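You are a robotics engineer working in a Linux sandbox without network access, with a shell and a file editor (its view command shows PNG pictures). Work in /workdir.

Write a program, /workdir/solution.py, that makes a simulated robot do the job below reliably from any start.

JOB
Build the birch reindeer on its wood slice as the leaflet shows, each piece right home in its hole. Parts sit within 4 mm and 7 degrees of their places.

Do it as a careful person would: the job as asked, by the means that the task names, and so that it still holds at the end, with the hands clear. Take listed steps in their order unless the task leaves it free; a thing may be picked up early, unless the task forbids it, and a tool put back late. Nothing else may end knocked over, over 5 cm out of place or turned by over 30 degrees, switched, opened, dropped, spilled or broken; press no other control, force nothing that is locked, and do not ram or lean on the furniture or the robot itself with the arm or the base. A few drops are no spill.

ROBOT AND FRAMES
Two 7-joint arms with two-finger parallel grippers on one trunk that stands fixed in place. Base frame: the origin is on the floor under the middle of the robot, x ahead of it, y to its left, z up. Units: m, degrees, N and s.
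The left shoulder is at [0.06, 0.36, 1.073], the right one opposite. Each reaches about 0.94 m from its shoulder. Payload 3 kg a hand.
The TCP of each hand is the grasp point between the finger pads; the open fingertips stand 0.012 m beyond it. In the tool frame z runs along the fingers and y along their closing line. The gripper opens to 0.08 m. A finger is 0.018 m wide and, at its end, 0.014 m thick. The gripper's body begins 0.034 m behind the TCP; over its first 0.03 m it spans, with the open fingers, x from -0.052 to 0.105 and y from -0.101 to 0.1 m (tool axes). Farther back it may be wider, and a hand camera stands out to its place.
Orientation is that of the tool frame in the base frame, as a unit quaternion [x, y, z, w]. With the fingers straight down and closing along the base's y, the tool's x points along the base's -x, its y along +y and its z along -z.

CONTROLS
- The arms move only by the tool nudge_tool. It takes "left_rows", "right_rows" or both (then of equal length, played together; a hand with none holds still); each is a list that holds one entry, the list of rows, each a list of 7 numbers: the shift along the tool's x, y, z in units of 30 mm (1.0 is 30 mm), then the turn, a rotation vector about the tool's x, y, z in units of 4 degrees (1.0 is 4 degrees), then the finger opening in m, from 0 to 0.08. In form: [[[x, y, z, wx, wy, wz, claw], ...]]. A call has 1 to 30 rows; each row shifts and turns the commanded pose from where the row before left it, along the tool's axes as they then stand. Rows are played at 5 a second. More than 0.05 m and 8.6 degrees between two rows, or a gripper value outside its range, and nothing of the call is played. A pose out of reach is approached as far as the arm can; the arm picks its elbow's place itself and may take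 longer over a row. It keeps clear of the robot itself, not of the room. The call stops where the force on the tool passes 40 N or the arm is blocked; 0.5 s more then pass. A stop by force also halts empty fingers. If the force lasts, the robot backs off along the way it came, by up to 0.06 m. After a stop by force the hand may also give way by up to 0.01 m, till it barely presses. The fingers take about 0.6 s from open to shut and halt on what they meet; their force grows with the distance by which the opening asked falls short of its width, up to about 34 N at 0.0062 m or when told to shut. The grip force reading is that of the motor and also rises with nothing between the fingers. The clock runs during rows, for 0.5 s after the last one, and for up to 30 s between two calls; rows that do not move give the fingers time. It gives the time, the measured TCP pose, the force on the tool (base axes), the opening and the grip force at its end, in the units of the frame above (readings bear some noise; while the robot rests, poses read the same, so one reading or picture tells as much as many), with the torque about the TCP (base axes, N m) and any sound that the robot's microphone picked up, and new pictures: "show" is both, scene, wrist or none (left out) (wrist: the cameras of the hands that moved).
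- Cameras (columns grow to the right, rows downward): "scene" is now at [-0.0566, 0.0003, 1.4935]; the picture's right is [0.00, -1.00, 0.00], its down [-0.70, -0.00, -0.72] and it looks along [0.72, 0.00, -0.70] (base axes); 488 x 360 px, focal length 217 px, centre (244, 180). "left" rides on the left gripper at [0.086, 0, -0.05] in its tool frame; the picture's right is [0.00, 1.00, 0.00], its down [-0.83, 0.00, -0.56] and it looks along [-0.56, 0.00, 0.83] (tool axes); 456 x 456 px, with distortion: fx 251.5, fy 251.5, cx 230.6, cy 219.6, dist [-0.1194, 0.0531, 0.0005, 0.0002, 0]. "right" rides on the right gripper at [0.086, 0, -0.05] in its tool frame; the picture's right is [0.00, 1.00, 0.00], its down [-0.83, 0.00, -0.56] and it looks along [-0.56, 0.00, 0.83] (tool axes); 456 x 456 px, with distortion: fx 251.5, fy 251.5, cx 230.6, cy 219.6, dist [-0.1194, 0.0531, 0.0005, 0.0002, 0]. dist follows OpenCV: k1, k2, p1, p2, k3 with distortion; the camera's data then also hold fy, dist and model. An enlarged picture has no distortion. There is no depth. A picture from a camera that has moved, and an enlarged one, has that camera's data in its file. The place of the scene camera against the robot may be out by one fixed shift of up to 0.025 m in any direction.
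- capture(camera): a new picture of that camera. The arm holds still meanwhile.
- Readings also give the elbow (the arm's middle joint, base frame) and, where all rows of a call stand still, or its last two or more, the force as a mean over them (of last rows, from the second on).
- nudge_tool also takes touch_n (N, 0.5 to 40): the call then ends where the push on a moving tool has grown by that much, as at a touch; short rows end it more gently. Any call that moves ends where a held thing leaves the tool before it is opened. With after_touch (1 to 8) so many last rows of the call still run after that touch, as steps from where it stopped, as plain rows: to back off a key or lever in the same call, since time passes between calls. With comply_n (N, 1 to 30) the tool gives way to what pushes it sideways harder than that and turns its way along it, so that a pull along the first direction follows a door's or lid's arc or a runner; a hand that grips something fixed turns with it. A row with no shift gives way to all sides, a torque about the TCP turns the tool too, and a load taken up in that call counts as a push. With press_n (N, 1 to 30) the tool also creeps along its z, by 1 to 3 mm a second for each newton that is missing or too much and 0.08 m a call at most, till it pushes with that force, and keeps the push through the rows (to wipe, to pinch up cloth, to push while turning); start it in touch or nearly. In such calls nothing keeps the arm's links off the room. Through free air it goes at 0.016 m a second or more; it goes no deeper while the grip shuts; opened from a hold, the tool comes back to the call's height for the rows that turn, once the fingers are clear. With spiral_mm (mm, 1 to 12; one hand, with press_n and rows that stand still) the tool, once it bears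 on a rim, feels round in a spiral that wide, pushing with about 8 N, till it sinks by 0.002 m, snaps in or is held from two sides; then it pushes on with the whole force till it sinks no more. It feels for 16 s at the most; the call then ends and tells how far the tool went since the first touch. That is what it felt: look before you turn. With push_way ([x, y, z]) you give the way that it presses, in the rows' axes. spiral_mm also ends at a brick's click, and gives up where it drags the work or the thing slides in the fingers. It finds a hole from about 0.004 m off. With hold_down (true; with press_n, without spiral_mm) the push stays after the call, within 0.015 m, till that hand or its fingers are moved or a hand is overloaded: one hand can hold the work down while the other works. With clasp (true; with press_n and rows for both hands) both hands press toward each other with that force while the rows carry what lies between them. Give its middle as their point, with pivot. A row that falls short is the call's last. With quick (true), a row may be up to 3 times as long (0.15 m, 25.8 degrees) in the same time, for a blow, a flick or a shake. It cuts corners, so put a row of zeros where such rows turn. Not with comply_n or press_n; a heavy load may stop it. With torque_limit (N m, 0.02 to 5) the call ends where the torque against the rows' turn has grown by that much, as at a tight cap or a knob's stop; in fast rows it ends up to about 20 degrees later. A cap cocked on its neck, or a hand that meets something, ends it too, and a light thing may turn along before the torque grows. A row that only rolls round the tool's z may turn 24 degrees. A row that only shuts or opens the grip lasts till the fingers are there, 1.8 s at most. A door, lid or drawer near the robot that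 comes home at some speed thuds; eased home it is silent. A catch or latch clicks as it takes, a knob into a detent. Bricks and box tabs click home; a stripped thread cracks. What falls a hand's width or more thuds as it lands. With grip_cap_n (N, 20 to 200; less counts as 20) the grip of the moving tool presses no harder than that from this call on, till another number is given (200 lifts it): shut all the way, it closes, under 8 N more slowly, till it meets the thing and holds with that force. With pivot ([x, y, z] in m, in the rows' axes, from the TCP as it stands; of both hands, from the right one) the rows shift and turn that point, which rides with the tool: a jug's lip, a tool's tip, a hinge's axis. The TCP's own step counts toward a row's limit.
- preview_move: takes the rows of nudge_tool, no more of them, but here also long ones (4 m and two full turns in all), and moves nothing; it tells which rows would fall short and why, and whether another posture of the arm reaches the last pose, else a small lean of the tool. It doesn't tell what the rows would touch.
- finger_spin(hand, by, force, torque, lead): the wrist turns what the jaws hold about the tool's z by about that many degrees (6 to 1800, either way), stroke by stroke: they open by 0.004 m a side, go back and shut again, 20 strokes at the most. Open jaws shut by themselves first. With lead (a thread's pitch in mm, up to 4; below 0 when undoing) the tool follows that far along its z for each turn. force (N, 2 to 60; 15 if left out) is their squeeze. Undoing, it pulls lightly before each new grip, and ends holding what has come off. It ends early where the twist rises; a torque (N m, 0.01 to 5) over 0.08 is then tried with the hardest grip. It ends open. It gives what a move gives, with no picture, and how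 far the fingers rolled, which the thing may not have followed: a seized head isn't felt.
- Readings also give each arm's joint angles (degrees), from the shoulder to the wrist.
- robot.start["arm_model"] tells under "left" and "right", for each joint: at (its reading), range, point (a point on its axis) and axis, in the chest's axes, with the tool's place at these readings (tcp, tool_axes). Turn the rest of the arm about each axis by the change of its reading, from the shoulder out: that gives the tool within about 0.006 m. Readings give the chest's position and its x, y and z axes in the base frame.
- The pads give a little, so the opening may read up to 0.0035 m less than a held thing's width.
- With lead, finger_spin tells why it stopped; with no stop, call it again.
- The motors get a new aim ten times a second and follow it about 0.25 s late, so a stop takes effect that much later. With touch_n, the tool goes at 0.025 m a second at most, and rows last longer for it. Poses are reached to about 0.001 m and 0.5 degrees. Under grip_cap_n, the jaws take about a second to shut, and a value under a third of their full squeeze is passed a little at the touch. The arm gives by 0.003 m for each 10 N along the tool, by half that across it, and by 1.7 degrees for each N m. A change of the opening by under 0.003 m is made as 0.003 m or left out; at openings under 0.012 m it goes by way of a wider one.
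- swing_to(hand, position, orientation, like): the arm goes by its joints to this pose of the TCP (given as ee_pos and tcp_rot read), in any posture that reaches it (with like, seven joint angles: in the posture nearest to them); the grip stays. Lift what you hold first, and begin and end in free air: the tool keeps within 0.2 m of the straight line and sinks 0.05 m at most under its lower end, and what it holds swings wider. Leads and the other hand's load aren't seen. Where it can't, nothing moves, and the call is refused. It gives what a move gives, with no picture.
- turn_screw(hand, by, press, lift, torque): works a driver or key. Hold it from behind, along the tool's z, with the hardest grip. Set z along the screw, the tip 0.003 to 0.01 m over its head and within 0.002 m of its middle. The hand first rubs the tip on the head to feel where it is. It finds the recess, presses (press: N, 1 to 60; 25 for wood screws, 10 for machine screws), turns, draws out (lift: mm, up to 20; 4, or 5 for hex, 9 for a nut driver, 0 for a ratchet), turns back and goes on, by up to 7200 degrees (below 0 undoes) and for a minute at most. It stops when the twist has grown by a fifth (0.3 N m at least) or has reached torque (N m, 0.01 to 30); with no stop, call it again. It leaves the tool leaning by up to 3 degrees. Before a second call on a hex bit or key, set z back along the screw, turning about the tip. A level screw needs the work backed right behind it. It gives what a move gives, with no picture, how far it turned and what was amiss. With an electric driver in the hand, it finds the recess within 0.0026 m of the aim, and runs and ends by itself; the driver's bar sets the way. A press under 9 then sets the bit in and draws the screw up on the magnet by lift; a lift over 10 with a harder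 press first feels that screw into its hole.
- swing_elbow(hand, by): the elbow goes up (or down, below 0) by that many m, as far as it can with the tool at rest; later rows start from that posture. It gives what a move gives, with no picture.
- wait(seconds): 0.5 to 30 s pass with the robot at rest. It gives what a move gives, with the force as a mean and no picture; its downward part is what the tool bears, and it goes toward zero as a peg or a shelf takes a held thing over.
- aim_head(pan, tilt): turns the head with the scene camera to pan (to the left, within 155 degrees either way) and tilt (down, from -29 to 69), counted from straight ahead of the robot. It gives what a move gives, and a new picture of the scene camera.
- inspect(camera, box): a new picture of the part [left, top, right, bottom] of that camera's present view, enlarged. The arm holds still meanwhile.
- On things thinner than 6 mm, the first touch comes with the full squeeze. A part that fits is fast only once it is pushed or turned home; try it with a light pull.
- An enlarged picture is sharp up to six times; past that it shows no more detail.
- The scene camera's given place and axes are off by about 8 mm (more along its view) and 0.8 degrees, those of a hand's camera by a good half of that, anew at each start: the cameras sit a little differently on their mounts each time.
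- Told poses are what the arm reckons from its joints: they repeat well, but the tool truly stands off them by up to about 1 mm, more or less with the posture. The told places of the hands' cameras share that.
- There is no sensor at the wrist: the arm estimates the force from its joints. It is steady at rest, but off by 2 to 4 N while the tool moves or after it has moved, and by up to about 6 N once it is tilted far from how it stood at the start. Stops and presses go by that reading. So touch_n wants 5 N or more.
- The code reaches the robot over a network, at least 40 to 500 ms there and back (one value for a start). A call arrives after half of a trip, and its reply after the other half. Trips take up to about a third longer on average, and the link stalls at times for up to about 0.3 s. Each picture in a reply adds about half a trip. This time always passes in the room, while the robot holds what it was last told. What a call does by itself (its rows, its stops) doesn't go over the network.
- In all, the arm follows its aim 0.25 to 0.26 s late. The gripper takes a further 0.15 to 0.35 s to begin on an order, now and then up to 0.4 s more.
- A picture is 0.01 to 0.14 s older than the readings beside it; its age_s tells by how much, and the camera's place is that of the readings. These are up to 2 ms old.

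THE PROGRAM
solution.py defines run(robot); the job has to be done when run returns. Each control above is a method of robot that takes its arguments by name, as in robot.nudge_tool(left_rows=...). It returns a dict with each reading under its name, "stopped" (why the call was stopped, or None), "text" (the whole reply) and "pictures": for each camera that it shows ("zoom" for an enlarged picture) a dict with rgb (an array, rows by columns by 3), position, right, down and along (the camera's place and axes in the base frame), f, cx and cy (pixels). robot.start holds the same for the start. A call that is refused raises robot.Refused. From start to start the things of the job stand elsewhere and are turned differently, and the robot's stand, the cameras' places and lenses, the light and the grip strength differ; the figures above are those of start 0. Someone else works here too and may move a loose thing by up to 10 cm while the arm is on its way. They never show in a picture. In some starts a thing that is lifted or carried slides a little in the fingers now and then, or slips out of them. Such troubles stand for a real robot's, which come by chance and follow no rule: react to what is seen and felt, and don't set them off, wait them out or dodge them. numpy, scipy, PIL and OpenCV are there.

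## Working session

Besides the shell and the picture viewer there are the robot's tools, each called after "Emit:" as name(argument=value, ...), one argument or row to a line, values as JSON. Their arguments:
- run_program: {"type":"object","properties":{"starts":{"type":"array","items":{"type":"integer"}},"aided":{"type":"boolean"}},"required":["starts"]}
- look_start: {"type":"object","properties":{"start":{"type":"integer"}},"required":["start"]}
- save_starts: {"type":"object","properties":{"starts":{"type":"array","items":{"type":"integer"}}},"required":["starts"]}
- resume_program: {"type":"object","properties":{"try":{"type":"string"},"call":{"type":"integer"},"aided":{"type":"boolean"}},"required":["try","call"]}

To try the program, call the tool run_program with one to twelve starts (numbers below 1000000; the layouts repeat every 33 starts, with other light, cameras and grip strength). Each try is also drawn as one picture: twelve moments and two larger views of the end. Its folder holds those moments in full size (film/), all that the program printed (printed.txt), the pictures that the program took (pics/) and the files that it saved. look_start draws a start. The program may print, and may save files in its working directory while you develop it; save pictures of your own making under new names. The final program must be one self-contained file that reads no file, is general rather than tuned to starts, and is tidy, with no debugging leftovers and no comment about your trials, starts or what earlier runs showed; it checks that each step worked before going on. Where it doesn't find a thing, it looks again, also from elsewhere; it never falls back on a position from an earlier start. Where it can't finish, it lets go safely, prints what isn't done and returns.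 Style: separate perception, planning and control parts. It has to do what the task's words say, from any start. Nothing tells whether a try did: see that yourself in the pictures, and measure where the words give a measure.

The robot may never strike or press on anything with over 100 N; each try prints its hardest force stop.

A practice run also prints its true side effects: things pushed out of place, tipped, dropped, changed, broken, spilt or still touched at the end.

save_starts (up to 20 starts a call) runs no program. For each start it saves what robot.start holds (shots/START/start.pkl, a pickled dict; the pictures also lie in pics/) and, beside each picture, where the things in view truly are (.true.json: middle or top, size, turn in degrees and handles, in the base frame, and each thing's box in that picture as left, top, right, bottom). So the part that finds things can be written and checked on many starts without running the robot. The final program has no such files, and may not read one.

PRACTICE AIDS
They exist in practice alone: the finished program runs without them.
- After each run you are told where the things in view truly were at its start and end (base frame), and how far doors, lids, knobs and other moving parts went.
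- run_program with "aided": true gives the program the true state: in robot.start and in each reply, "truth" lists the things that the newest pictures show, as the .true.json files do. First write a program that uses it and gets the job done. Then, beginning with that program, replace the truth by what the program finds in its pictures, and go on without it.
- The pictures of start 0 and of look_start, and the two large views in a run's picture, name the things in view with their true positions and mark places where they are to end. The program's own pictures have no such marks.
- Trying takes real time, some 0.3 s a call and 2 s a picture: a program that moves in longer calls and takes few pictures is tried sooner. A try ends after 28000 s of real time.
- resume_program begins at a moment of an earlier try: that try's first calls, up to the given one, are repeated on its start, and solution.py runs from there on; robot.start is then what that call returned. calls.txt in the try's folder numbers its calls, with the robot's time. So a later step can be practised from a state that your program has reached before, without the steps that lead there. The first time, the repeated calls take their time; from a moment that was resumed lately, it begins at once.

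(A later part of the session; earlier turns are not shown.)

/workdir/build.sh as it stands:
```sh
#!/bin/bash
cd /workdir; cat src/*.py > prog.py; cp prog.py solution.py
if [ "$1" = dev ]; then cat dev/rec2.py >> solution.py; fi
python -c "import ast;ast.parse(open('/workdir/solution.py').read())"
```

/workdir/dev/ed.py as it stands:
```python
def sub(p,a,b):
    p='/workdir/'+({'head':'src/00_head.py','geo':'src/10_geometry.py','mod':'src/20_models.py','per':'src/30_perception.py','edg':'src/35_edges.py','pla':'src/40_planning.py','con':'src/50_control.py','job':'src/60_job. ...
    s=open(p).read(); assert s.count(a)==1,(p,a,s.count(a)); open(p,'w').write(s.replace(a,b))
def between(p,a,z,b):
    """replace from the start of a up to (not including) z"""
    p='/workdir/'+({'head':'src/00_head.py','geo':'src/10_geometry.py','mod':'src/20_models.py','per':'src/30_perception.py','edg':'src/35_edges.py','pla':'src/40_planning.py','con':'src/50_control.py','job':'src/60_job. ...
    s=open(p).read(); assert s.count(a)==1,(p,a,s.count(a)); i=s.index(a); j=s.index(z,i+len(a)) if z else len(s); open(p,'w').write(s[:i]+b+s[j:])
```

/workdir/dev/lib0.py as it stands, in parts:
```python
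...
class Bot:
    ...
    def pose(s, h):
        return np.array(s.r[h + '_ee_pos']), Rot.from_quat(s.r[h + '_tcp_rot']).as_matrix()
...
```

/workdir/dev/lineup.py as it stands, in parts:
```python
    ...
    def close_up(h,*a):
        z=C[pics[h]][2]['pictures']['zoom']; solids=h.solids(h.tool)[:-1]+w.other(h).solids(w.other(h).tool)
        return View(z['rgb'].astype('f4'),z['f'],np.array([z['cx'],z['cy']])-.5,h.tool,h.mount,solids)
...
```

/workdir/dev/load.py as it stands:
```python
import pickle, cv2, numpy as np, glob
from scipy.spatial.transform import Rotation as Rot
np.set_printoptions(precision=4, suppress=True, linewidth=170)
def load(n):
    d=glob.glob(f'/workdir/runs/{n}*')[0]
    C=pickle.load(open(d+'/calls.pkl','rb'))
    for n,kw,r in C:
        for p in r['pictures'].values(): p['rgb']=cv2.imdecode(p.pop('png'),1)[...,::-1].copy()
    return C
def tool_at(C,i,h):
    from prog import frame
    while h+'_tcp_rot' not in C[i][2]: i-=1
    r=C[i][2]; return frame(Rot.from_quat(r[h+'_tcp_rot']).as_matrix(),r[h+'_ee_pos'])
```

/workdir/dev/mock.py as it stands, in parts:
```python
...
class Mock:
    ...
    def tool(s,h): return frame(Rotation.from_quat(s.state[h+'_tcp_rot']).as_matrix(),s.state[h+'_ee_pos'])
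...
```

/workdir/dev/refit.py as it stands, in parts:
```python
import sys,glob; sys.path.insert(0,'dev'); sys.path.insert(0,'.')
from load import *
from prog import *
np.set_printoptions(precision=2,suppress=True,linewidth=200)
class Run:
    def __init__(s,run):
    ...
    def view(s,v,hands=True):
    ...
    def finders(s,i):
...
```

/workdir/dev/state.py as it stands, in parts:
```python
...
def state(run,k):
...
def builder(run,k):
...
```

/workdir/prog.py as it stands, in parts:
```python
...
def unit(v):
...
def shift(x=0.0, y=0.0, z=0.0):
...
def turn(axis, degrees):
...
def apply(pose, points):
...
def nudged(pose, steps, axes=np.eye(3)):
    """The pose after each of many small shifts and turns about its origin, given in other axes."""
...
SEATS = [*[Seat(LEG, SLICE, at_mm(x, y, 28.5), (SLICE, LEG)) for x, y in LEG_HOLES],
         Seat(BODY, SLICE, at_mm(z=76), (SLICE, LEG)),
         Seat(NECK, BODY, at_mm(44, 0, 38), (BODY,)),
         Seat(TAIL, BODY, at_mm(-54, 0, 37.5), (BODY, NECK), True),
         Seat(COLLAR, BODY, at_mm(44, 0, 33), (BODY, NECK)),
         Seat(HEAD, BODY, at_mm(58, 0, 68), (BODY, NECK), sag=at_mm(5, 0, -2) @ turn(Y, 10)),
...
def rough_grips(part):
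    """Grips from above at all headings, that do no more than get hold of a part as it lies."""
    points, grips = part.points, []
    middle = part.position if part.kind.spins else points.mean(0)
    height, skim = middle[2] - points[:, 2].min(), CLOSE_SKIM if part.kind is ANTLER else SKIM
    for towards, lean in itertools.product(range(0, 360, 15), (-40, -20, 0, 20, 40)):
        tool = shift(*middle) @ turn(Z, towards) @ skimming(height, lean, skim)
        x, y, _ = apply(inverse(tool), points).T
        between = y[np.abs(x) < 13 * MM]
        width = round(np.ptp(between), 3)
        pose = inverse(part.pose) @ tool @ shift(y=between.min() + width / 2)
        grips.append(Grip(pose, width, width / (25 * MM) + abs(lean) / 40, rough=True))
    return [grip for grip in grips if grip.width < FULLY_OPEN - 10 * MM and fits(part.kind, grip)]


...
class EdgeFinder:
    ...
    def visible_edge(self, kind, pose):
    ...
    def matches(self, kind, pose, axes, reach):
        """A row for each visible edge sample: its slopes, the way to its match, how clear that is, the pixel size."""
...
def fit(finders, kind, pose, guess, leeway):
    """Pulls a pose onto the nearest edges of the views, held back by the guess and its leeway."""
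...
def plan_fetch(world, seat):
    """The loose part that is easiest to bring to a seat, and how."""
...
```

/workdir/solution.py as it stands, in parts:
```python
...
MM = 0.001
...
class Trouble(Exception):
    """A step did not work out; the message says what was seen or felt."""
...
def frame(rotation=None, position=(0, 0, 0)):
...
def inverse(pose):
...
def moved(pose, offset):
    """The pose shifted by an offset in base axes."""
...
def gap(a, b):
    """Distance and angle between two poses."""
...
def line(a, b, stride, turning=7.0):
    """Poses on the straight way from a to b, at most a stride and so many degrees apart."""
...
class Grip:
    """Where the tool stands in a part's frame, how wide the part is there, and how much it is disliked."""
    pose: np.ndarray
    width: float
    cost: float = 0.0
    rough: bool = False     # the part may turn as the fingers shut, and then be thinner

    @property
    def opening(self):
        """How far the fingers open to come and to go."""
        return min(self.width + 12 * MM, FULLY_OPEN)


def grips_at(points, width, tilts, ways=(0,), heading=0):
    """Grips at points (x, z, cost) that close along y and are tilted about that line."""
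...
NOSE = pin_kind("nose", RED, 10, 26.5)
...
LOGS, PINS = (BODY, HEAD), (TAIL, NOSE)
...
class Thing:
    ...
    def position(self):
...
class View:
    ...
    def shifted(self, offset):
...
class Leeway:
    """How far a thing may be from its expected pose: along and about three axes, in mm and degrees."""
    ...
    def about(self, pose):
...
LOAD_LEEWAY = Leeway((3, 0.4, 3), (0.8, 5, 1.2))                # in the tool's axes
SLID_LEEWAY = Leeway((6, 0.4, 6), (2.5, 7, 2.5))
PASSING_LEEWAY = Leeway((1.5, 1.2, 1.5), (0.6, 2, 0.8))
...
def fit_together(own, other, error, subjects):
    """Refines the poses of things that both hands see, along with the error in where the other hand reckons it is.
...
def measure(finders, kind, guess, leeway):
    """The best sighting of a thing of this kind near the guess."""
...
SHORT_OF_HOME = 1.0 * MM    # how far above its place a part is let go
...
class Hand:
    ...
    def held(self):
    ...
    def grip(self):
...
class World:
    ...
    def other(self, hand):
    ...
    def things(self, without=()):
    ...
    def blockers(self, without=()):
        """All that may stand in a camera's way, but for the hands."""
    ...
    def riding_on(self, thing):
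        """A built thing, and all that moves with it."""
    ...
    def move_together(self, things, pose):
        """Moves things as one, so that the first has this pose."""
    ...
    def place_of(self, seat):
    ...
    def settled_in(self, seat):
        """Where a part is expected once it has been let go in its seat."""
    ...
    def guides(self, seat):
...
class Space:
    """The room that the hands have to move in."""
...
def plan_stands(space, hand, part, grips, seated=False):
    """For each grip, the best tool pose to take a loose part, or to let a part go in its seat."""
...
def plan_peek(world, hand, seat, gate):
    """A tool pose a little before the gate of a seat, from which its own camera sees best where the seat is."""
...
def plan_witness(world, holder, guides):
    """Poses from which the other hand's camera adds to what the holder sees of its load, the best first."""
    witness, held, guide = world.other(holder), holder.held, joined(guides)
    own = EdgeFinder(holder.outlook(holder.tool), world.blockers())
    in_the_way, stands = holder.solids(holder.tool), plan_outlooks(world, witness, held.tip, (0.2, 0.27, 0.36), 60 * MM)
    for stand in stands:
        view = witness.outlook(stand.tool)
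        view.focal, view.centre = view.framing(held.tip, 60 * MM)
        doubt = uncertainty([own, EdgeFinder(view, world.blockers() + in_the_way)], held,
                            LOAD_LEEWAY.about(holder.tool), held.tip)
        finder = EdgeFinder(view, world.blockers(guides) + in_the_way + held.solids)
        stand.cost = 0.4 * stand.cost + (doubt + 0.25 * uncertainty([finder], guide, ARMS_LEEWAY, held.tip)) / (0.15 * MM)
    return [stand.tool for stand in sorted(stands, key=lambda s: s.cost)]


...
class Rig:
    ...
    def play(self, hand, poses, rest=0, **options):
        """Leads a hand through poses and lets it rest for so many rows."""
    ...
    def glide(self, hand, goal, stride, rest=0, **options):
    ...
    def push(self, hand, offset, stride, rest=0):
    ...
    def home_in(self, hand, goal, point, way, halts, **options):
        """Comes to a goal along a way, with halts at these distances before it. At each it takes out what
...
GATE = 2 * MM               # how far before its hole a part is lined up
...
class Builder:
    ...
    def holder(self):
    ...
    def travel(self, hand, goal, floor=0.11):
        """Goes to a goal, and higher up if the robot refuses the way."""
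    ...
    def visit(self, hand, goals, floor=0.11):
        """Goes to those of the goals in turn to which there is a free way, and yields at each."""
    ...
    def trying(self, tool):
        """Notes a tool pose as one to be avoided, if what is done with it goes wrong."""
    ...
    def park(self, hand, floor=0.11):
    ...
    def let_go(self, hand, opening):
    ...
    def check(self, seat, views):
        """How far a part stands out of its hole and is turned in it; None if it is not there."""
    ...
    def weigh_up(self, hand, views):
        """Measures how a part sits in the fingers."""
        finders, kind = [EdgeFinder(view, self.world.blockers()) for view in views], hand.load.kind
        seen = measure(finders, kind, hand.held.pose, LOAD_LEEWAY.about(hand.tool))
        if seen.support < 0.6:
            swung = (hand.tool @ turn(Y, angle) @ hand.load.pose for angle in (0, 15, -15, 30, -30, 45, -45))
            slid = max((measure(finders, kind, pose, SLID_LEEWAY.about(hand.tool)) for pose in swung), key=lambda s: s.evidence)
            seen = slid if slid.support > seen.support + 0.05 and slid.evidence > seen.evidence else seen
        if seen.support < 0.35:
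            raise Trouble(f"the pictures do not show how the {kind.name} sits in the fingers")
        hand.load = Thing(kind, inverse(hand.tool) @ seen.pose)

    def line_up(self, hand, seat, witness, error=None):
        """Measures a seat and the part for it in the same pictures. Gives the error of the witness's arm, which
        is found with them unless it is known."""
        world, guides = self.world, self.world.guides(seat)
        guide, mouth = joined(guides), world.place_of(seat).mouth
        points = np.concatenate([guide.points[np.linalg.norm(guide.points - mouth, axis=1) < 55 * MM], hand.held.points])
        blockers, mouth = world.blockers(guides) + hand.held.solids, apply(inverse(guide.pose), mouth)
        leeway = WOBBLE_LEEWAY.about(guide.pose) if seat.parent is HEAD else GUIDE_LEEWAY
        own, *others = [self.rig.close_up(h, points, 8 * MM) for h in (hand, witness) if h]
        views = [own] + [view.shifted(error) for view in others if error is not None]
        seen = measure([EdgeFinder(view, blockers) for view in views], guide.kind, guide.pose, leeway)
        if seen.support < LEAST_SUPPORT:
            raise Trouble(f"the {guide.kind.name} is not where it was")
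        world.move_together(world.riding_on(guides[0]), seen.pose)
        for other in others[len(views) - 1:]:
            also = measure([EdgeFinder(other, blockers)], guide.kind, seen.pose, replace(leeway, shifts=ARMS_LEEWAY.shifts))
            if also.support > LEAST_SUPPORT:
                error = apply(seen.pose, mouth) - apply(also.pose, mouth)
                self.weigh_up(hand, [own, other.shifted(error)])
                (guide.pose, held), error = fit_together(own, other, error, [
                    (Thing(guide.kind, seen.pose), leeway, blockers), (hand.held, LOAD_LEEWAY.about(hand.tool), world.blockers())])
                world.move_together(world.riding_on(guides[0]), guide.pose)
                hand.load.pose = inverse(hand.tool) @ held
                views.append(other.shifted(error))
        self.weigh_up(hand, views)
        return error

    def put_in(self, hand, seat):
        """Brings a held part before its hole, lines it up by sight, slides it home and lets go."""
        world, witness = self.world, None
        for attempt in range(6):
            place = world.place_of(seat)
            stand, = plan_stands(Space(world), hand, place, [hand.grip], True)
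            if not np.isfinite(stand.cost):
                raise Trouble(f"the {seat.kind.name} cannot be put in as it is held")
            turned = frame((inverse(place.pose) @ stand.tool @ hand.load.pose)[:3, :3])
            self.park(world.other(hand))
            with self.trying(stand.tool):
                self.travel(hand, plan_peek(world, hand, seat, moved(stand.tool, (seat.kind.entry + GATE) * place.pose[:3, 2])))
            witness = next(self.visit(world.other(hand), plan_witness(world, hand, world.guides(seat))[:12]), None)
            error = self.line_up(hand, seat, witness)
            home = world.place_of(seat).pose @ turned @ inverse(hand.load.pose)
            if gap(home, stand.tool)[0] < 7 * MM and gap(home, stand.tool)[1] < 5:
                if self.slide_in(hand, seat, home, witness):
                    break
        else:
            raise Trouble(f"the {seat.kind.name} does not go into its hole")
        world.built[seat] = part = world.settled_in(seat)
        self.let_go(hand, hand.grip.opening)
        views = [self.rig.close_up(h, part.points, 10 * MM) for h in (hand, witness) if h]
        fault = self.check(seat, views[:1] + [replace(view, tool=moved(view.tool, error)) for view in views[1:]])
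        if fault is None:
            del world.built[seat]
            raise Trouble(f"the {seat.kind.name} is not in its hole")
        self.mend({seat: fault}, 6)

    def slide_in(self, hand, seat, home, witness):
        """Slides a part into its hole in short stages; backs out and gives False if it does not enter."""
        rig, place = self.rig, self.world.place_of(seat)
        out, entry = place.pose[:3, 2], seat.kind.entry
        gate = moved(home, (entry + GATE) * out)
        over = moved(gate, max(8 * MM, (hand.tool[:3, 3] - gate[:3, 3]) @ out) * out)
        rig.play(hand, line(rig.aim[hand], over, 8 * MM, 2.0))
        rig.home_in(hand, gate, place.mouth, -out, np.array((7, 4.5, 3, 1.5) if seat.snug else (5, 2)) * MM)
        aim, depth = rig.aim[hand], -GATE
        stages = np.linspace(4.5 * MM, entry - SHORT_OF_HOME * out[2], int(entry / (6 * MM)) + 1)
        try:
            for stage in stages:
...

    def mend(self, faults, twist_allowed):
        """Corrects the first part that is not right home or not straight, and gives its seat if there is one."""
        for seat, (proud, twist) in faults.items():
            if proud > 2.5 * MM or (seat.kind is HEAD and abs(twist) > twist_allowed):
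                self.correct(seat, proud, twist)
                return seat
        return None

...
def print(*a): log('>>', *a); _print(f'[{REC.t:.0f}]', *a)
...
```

View /tmp/w.png

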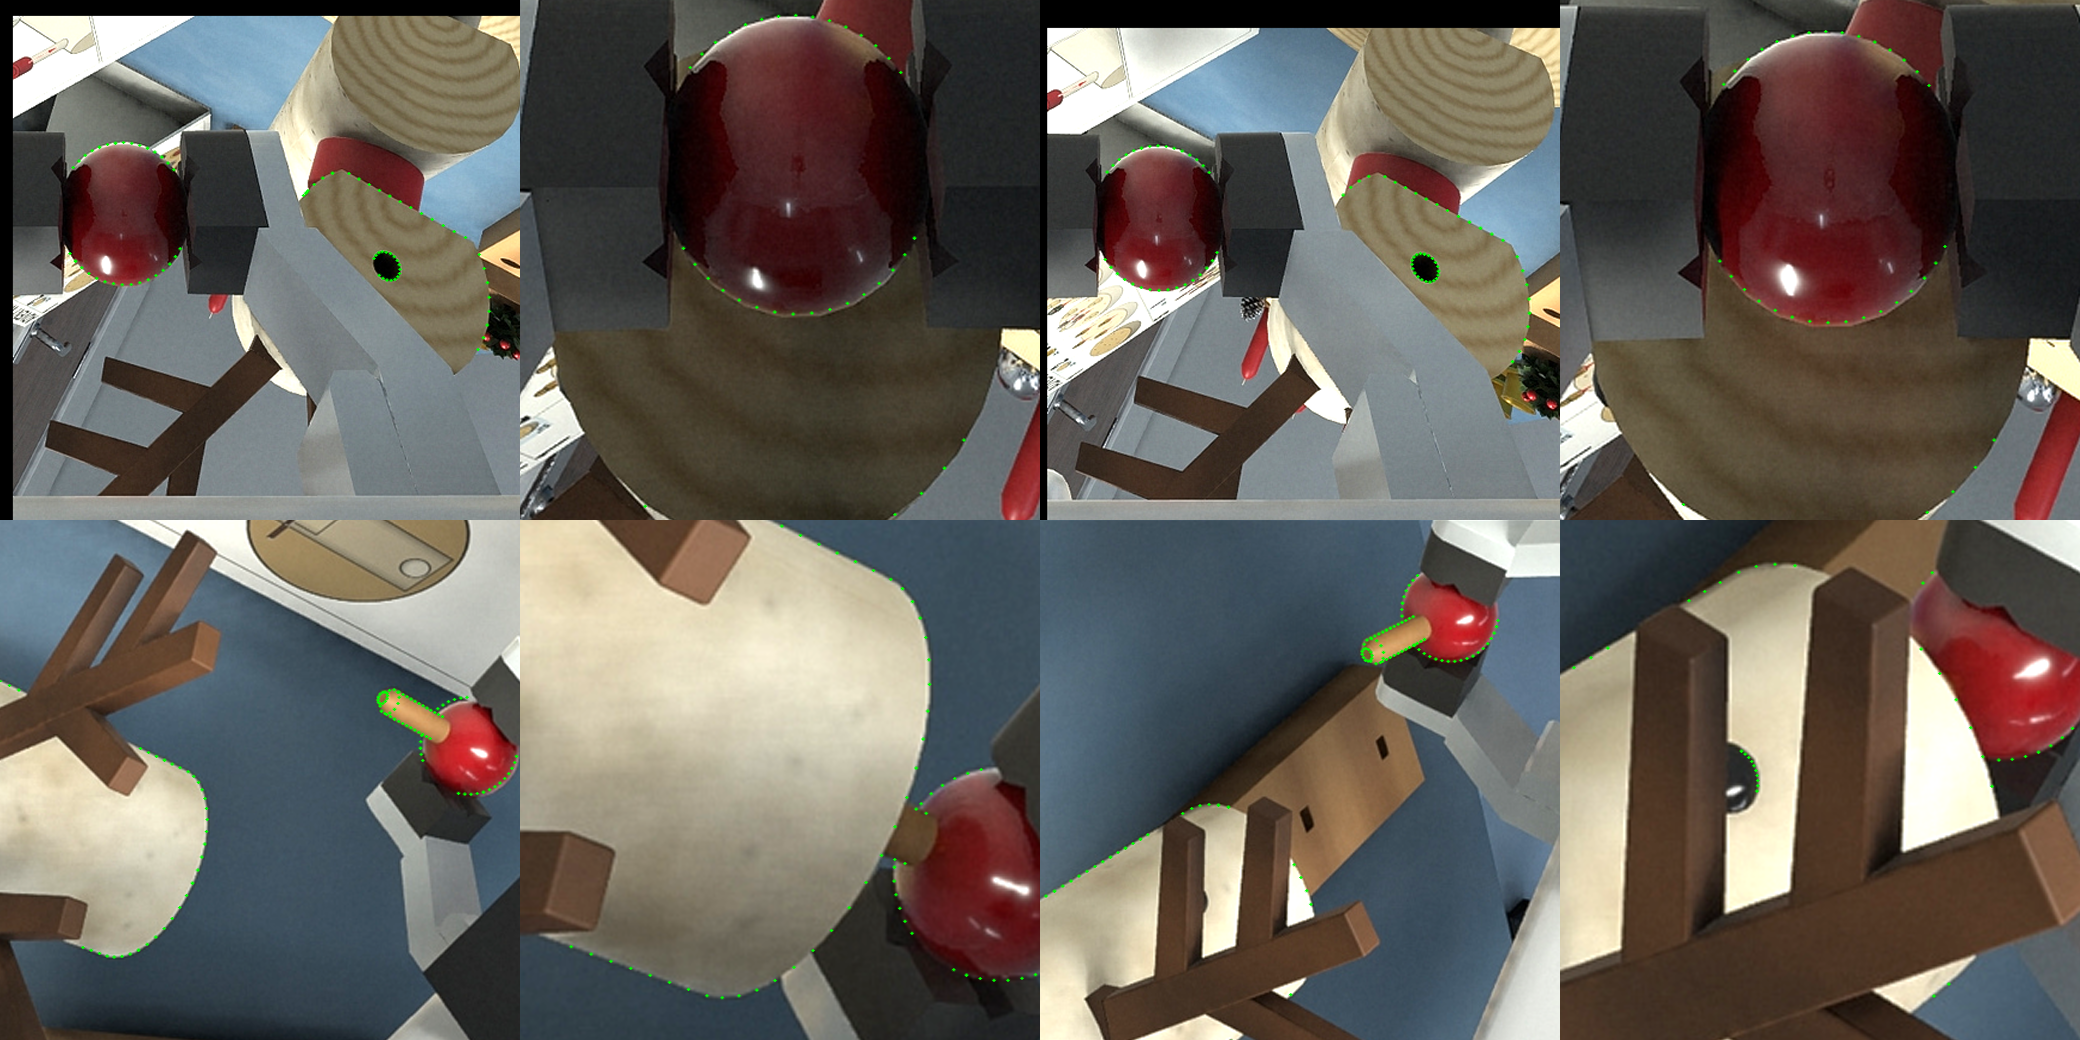

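```bash
cd /workdir && export OMP_NUM_THREADS=1 && python - <<'E'
import sys; sys.path.insert(0,'dev')
from ed import *
sub('edg','SLID_LEEWAY =','ROLLED_LEEWAY = Leeway((3, 0.4, 3), (3, 5, 3))                  # of a pin that was taken up lying\nSLID_LEEWAY =')
sub('pla','''    @property
    def hulls(self):''','''    @property
    def load_leeway(self):
        rolled = self.load.kind in PINS and self.origin.pose[2, 2] < 0.9
        return (ROLLED_LEEWAY if rolled else LOAD_LEEWAY).about(self.tool)

    @property
    def hulls(self):''')
sub('pla','''held,
                            LOAD_LEEWAY.about(holder.tool), held.tip)''','''held, holder.load_leeway, held.tip)''')
sub('job','seen = measure(finders, kind, hand.held.pose, LOAD_LEEWAY.about(hand.tool))','seen = measure(finders, kind, hand.held.pose, hand.load_leeway)')
sub('job','''                (guide.pose, held), error = fit_together(own, other, error, [
                    (Thing(guide.kind, seen.pose), leeway, blockers), (hand.held, LOAD_LEEWAY.about(hand.tool), world.blockers())])
                world.move_together(world.riding_on(guides[0]), guide.pose)
                hand.load.pose = inverse(hand.tool) @ held
''','''                subjects = (Thing(guide.kind, seen.pose), leeway, blockers), (hand.held, hand.load_leeway, world.blockers())
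                (guide_pose, load_pose), error = fit_together(own, other, error, subjects)
                world.move_together(world.riding_on(guides[0]), guide_pose)
                hand.load.pose = inverse(hand.tool) @ load_pose
''')
between('job','    def put_in(','    def mend(','''    def put_in(self, hand, seat):
        """Brings a held part before its hole, lines it up by sight, slides it home and lets go."""
        world = self.world
        for _ in range(6):
            place = world.place_of(seat)
            stand, = plan_stands(Space(world), hand, place, [hand.grip], True)
            if not np.isfinite(stand.cost):
                raise Trouble(f"the {seat.kind.name} cannot be put in as it is held")
            turned = frame((inverse(place.pose) @ stand.tool @ hand.load.pose)[:3, :3])
            self.park(world.other(hand))
            with self.trying(stand.tool):
                self.travel(hand, plan_peek(world, hand, seat, moved(stand.tool, (seat.kind.entry + GATE) * place.pose[:3, 2])))
            witness = next(self.visit(world.other(hand), plan_witness(world, hand, world.guides(seat))[:12]), None)
            error = self.line_up(hand, seat, witness)
            home = world.place_of(seat).pose @ turned @ inverse(hand.load.pose)
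            if gap(home, stand.tool)[0] < 7 * MM and gap(home, stand.tool)[1] < 5:
                if self.slide_in(hand, seat, home, witness, error):
                    break
        else:
            raise Trouble(f"the {seat.kind.name} does not go into its hole")
        world.built[seat] = part = world.settled_in(seat)
        self.let_go(hand, hand.grip.opening)
        views = [self.rig.close_up(hand, part.points, 10 * MM)]
        views += [] if error is None else [self.rig.close_up(witness, part.points, 10 * MM).shifted(error)]
        fault = self.check(seat, views)
        if fault is None:
            del world.built[seat]
            raise Trouble(f"the {seat.kind.name} is not in its hole")
        self.mend({seat: fault}, 6)

    def slide_in(self, hand, seat, home, witness, error):
        """Slides a part into its hole in short stages; backs out and gives False if it does not enter."""
        rig, place = self.rig, self.world.place_of(seat)
        out, entry = place.pose[:3, 2], seat.kind.entry
        gate = moved(home, (entry + GATE) * out)
        over = moved(gate, max(8 * MM, (hand.tool[:3, 3] - gate[:3, 3]) @ out) * out)
        rig.play(hand, line(rig.aim[hand], over, 8 * MM, 2.0))
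        for _ in range(3 if seat.snug else 1):
            if rig.home_in(hand, gate, place.mouth, -out, np.array((7, 4.5, 3, 1.5) if seat.snug else (5, 2)) * MM) < 0.65 * MM:
                break
        aim, depth = rig.aim[hand], -GATE
        stages = np.linspace(4.5 * MM, entry - SHORT_OF_HOME * out[2], int(entry / (6 * MM)) + 1)
        try:
            for count, stage in enumerate(stages):
                rig.glide(hand, moved(aim, -(GATE + stage) * out), 1.3 * MM)
                felt, depth = entry - (hand.tool[:3, 3] - home[:3, 3]) @ out, 0.0 if seat.snug and count < 2 else depth
                if seat.snug and count < 2 and not self.has_entered(hand, seat, witness, error, stage / 2):
                    break
                depth = felt
                if stage - depth > 2 * MM:
                    break
        except Trouble:
            if not hand.load:
                raise
        if depth < 5 * MM:
            rig.glide(hand, over, 2.5 * MM)
            return False
        rig.push(hand, max(0.0, (hand.tool[:3, 3] - rig.aim[hand][:3, 3]) @ out - 0.5 * MM) * out, 2 * MM)
        return True

    def has_entered(self, hand, seat, witness, error, depth):
        """Whether pictures show the part's plug so deep in the hole, rather than pushing the work away or giving way."""
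        self.line_up(hand, seat, witness, error)
        place = self.world.place_of(seat)
        offset = (hand.held.tip - place.mouth) @ place.pose[:3, :3]
        return np.hypot(offset[0], offset[1]) < 1 * MM + depth / 2 and offset[2] < -depth

''')
sub('job','''                felt, depth = entry - (hand.tool[:3, 3] - home[:3, 3]) @ out, 0.0 if seat.snug and count < 2 else depth
                if seat.snug and count < 2 and not self.has_entered(hand, seat, witness, error, stage / 2):
                    break
                depth = felt
''','''                if seat.snug and count < 2:
                    depth = 0.0
                    if not self.has_entered(hand, seat, witness, error, stage / 2):
                        break
                depth = entry - (hand.tool[:3, 3] - home[:3, 3]) @ out
''')
E
./build.sh dev; python dev/lineup.py 030_start82 2 87 96e 109 118e | grep -v "head"; cat > /tmp/b.py <<'E'
import sys,time; sys.path.insert(0,'/workdir/dev'); sys.path.insert(0,'/workdir')
import state, solution as S, numpy as np
from solution import *
from builtins import print
ST=pickle.load(open('/workdir/runs/030_start82/states.pkl','rb')); print([(k,s['why'],s['call']) for k,s in enumerate(ST)][:8])
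b=state.builder('030_start82',4); w=b.world
nose=[t for t in w.loose if t.kind is NOSE][0]; print(nose.pose, w.extent)
c=w.clutter; near=c[np.abs(c[:,1]-nose.position[1])<0.02]
for z in (0.75,0.76,0.78,0.80,0.84,0.9,0.96): 
    s=near[np.abs(near[:,2]-z)<0.004]; print(z, s[:,0].min() if len(s) else None)
for t in w.things(): print(t.kind.name, round(np.linalg.norm(t.points-nose.position,axis=1).min()*1e3), end='; ')
E
python /tmp/b.py
```

```text
   0.0 measure #2 nose ROLLED x2 sup 0.73 n101 d [-0.8 -0.2 -0.3] [ 0.1 -2.4  0.4] 
   0.0 measure #3 nose ROLLED x2 sup 0.74 n101 d [ 0. -0. -0.] [ 0.  -0.1  0. ] 
87 err [ 0.77 -0.65 -0.36] tip in tool [-29.18  -0.19  11.18] mouth [834.44  65.   903.85] offset [-29.67  47.16  16.75]
   0.0 measure #5 nose ROLLED x2 sup 0.76 n60 d [ 0.7  0.  -0.8] [-0.  -0.4 -0.2] 
96e err [ 0.77 -0.65 -0.36] tip in tool [-28.49  -0.09  10.25] mouth [834.95  68.82 905.89] offset [ 1.94 -0.43  0.06]
   0.0 measure #8 nose ROLLED x2 sup 0.78 n105 d [-0.4  0.1  0.2] [-0.7  2.6 -2.3] 
   0.0 measure #9 nose ROLLED x2 sup 0.80 n103 d [ 0.  0. -0.] [-0.  0. -0.] 
109 err [ 0.15 -0.96 -0.68] tip in tool [-28.19   1.11  11.5 ] mouth [834.28  65.6  903.81] offset [-30.07  46.11  16.25]
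   0.0 measure #11 nose ROLLED x2 sup 0.81 n44 d [-0.3 -0.   0.3] [-0. -0.  0.] 
118e err [ 0.15 -0.96 -0.68] tip in tool [-28.52   1.1   11.79] mouth [834.93  69.98 905.71] offset [ 3.26 -0.78 -0.12]
[(0, 'add nose', 0), (1, 'put_down', 56), (2, 'put_in nose', 79), (3, 'take_stock', 126), (4, 'add nose', 175), (5, 'take_stock', 175), (6, 'add nose', 226), (7, 'take_stock', 226)]
[[-0.07  0.88  0.47  0.91]
 [-0.13 -0.47  0.87 -0.06]
 [ 0.99  0.    0.15  0.75]
 [ 0.    0.    0.    1.  ]] [[ 0.62 -0.15]
 [ 0.9   0.49]]
0.75 0.9220000000000004
0.76 0.9220000000000004
0.78 0.9220000000000004
0.8 0.9340000000000004
0.84 0.9520000000000004
0.9 0.9880000000000004
0.96 1.0180000000000005
slice 152; leg 180; leg 191; leg 261; leg 268; body 176; neck 208; tail 296; collar 209; head 197; antler 244; antler 249; antler block 137; leg block 445; nose 0; 
```

```bash
cd /workdir && export OMP_NUM_THREADS=1 && cat > /tmp/a.py <<'E'
import sys,time; sys.path.insert(0,'/workdir/dev'); sys.path.insert(0,'/workdir')
from refit import *
R=Run('030_start82'); m=R.M[24]; F=R.finders(24); tool=m['views'][0]['tool']; lw=ROLLED_LEEWAY.about(tool)
for f in F:
    rows=f.matches(NOSE,m['pose'],lw.axes,1.6*MM); e=f.visible_edge(NOSE,m['pose']); z=apply(inverse(m['pose']),e[:,0])[:,2]
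    b=np.linalg.norm(apply(inverse(m['pose']),e[:,0]),axis=1)<10.2*MM
    print('ball',np.round(rows[b,6]*1e3,2),np.round(rows[b,7],1)); print('px',rows[0,8]*1e3)
ray=unit(F[0].view.eye-m['pose'][:3,3])
for d in (0,0.5,1,1.5):
  for a in (-6,-3,0,3,6):
    p=moved(m['pose'],d*MM*ray); p=nudged(p,np.array([[0,0,0,0,np.radians(a),0]]),lw.axes)[0]
    s=fit(F,NOSE,p,m['guess'],lw); print(d,a,round(s.support,2),apply(inverse(tool),s.pose[:3,3])*1e3,apply(inverse(tool),Thing(NOSE,s.pose).tip)*1e3)
E
python /tmp/a.py
```

```text
ball [-0.09 -0.08 -0.07 -0.08 -0.02 -0.06  0.79  0.57  0.04  0.    0.04 -0.07 -0.01 -0.17 -0.16 -0.1  -0.1  -0.1   0.03 -0.07 -0.06 -0.14 -0.16 -0.04  0.09  0.4   0.19  0.03 -0.21 -0.11 -0.1 ] [1. 1. 1. 1. 1. 1. 1. 1. 1. 1. 1. 1. 1. 1. 1. 1. 1. 1. 1. 1. 1. 1. 1. 1. 1. 1. 1. 1. 1. 1. 1.]
px 0.18955057104655132
ball [-0.01  0.02  0.11  0.23  0.23  1.18 -0.62  0.52  0.53  0.54  0.52  0.33  0.41  1.32  1.58  0.85  0.41  0.15  0.2   0.1   0.03  0.07  0.1   0.09] [1. 1. 1. 1. 1. 1. 1. 1. 1. 1. 1. 1. 1. 1. 1. 1. 1. 1. 1. 1. 1. 1. 1. 1.]
px 0.31848305919860503
0 -6 0.66 [-3.43 -0.16  3.74] [-29.38  -1.07   9.02]
0 -3 0.73 [-3.45 -0.15  3.74] [-28.95  -0.35  10.94]
0 0 0.73 [-3.44 -0.15  3.74] [-28.95  -0.35  10.93]
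0 3 0.73 [-3.45 -0.16  3.74] [-28.93  -0.32  11.01]
0 6 0.73 [-3.44 -0.15  3.74] [-28.95  -0.35  10.94]
0.5 -6 0.68 [-3.43 -0.16  3.74] [-29.38  -1.07   9.01]
0.5 -3 0.68 [-3.43 -0.16  3.74] [-29.38  -1.07   9.01]
0.5 0 0.73 [-3.45 -0.15  3.74] [-28.95  -0.35  10.93]
0.5 3 0.73 [-3.45 -0.15  3.74] [-28.94  -0.34  10.96]
0.5 6 0.73 [-3.45 -0.15  3.74] [-28.94  -0.34  10.97]
1 -6 0.66 [-3.44 -0.16  3.75] [-29.41  -1.08   8.99]
1 -3 0.68 [-3.44 -0.16  3.75] [-29.4   -1.07   9.  ]
1 0 0.73 [-3.44 -0.15  3.74] [-28.95  -0.35  10.92]
1 3 0.73 [-3.44 -0.16  3.74] [-28.95  -0.35  10.93]
1 6 0.73 [-3.45 -0.16  3.74] [-28.93  -0.32  11.01]
1.5 -6 0.58 [-2.87 -0.13  3.4 ] [-28.96  -1.43   7.88]
1.5 -3 0.58 [-2.87 -0.13  3.4 ] [-28.67  -0.87   9.43]
1.5 0 0.6 [-2.87 -0.13  3.4 ] [-28.66  -0.85   9.47]
1.5 3 0.72 [-3.44 -0.15  3.74] [-28.94  -0.34  10.96]
1.5 6 0.73 [-3.45 -0.16  3.74] [-28.93  -0.32  11.01]
```

```bash
cd /workdir && export OMP_NUM_THREADS=1 && python - <<'E'
import sys; sys.path.insert(0,'dev')
from ed import *
sub('mod','(-40, -20, 0, 20, 40)):\n        tool = shift(*middle)','(-48, -35, -18, 0, 18, 35, 48)):\n        tool = shift(*middle)')
E
./build.sh dev; cat >> /tmp/b.py <<'E'
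print()
for h in range(0,360,45):
    nose.pose=frame((turn(Z,h)@NOSE.rests[1])[:3,:3],nose.position); t=time.time()
    p,tr=plan_fetch(w,SEATS[-1]); print(h,LOG[-1],round(time.time()-t,1))
E
python /tmp/b.py | tail -8
```

```text
0    0.0 plan_fetch nose NONE (4.6s) 4.6
45    0.0 plan_fetch nose NONE (4.7s) 4.7
90    0.0 plan_fetch nose NONE (4.7s) 4.7
135    0.0 plan_fetch nose NONE (4.5s) 4.5
180    0.0 plan_fetch nose NONE (4.6s) 4.6
225    0.0 plan_fetch nose NONE (4.6s) 4.6
270    0.0 plan_fetch nose NONE (4.8s) 4.8
315    0.0 plan_fetch nose NONE (4.6s) 4.6
```

```bash
cd /workdir && ls && wc -l src/* && cat build.sh && ls runs 2>/dev/null | tail -5; ls dev
```

```text
build.sh
dev
lay.py
mont.py
pics
plotlay.py
prog.py
runs
shots
solution.py
src
start0
    37 src/00_head.py
   199 src/10_geometry.py
   405 src/20_models.py
   233 src/30_perception.py
   290 src/35_edges.py
   615 src/40_planning.py
   107 src/50_control.py
   534 src/60_job.py
  2420 total
#!/bin/bash
cd /workdir; cat src/*.py > prog.py; cp prog.py solution.py
if [ "$1" = dev ]; then cat dev/rec2.py >> solution.py; fi
python -c "import ast;ast.parse(open('/workdir/solution.py').read())"
028_start79
028_start82
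028_start93
029_start93
030_start82
ba0.py
col.py
cover.py
drop.py
e1.py
e10.py
e2.py
e3.py
e4.py
e5.py
e6.py
e7.py
e8.py
e9.py
ed.py
kin_dev.py
lib0.py
lineup.py
load.py
meas.py
meas_antler.py
meas_tab.py
mock.py
mockall.sh
mounts.pkl
near.py
reach.py
rec.py
rec2.py
refit.py
shapes_dev.py
state.py
t1.py
t2.py
t3.py
tedge.py
thand.py
tplan.py
track.py
tsurvey.py
vmeas.py
vsurvey.py
vworld.py
why.py
```

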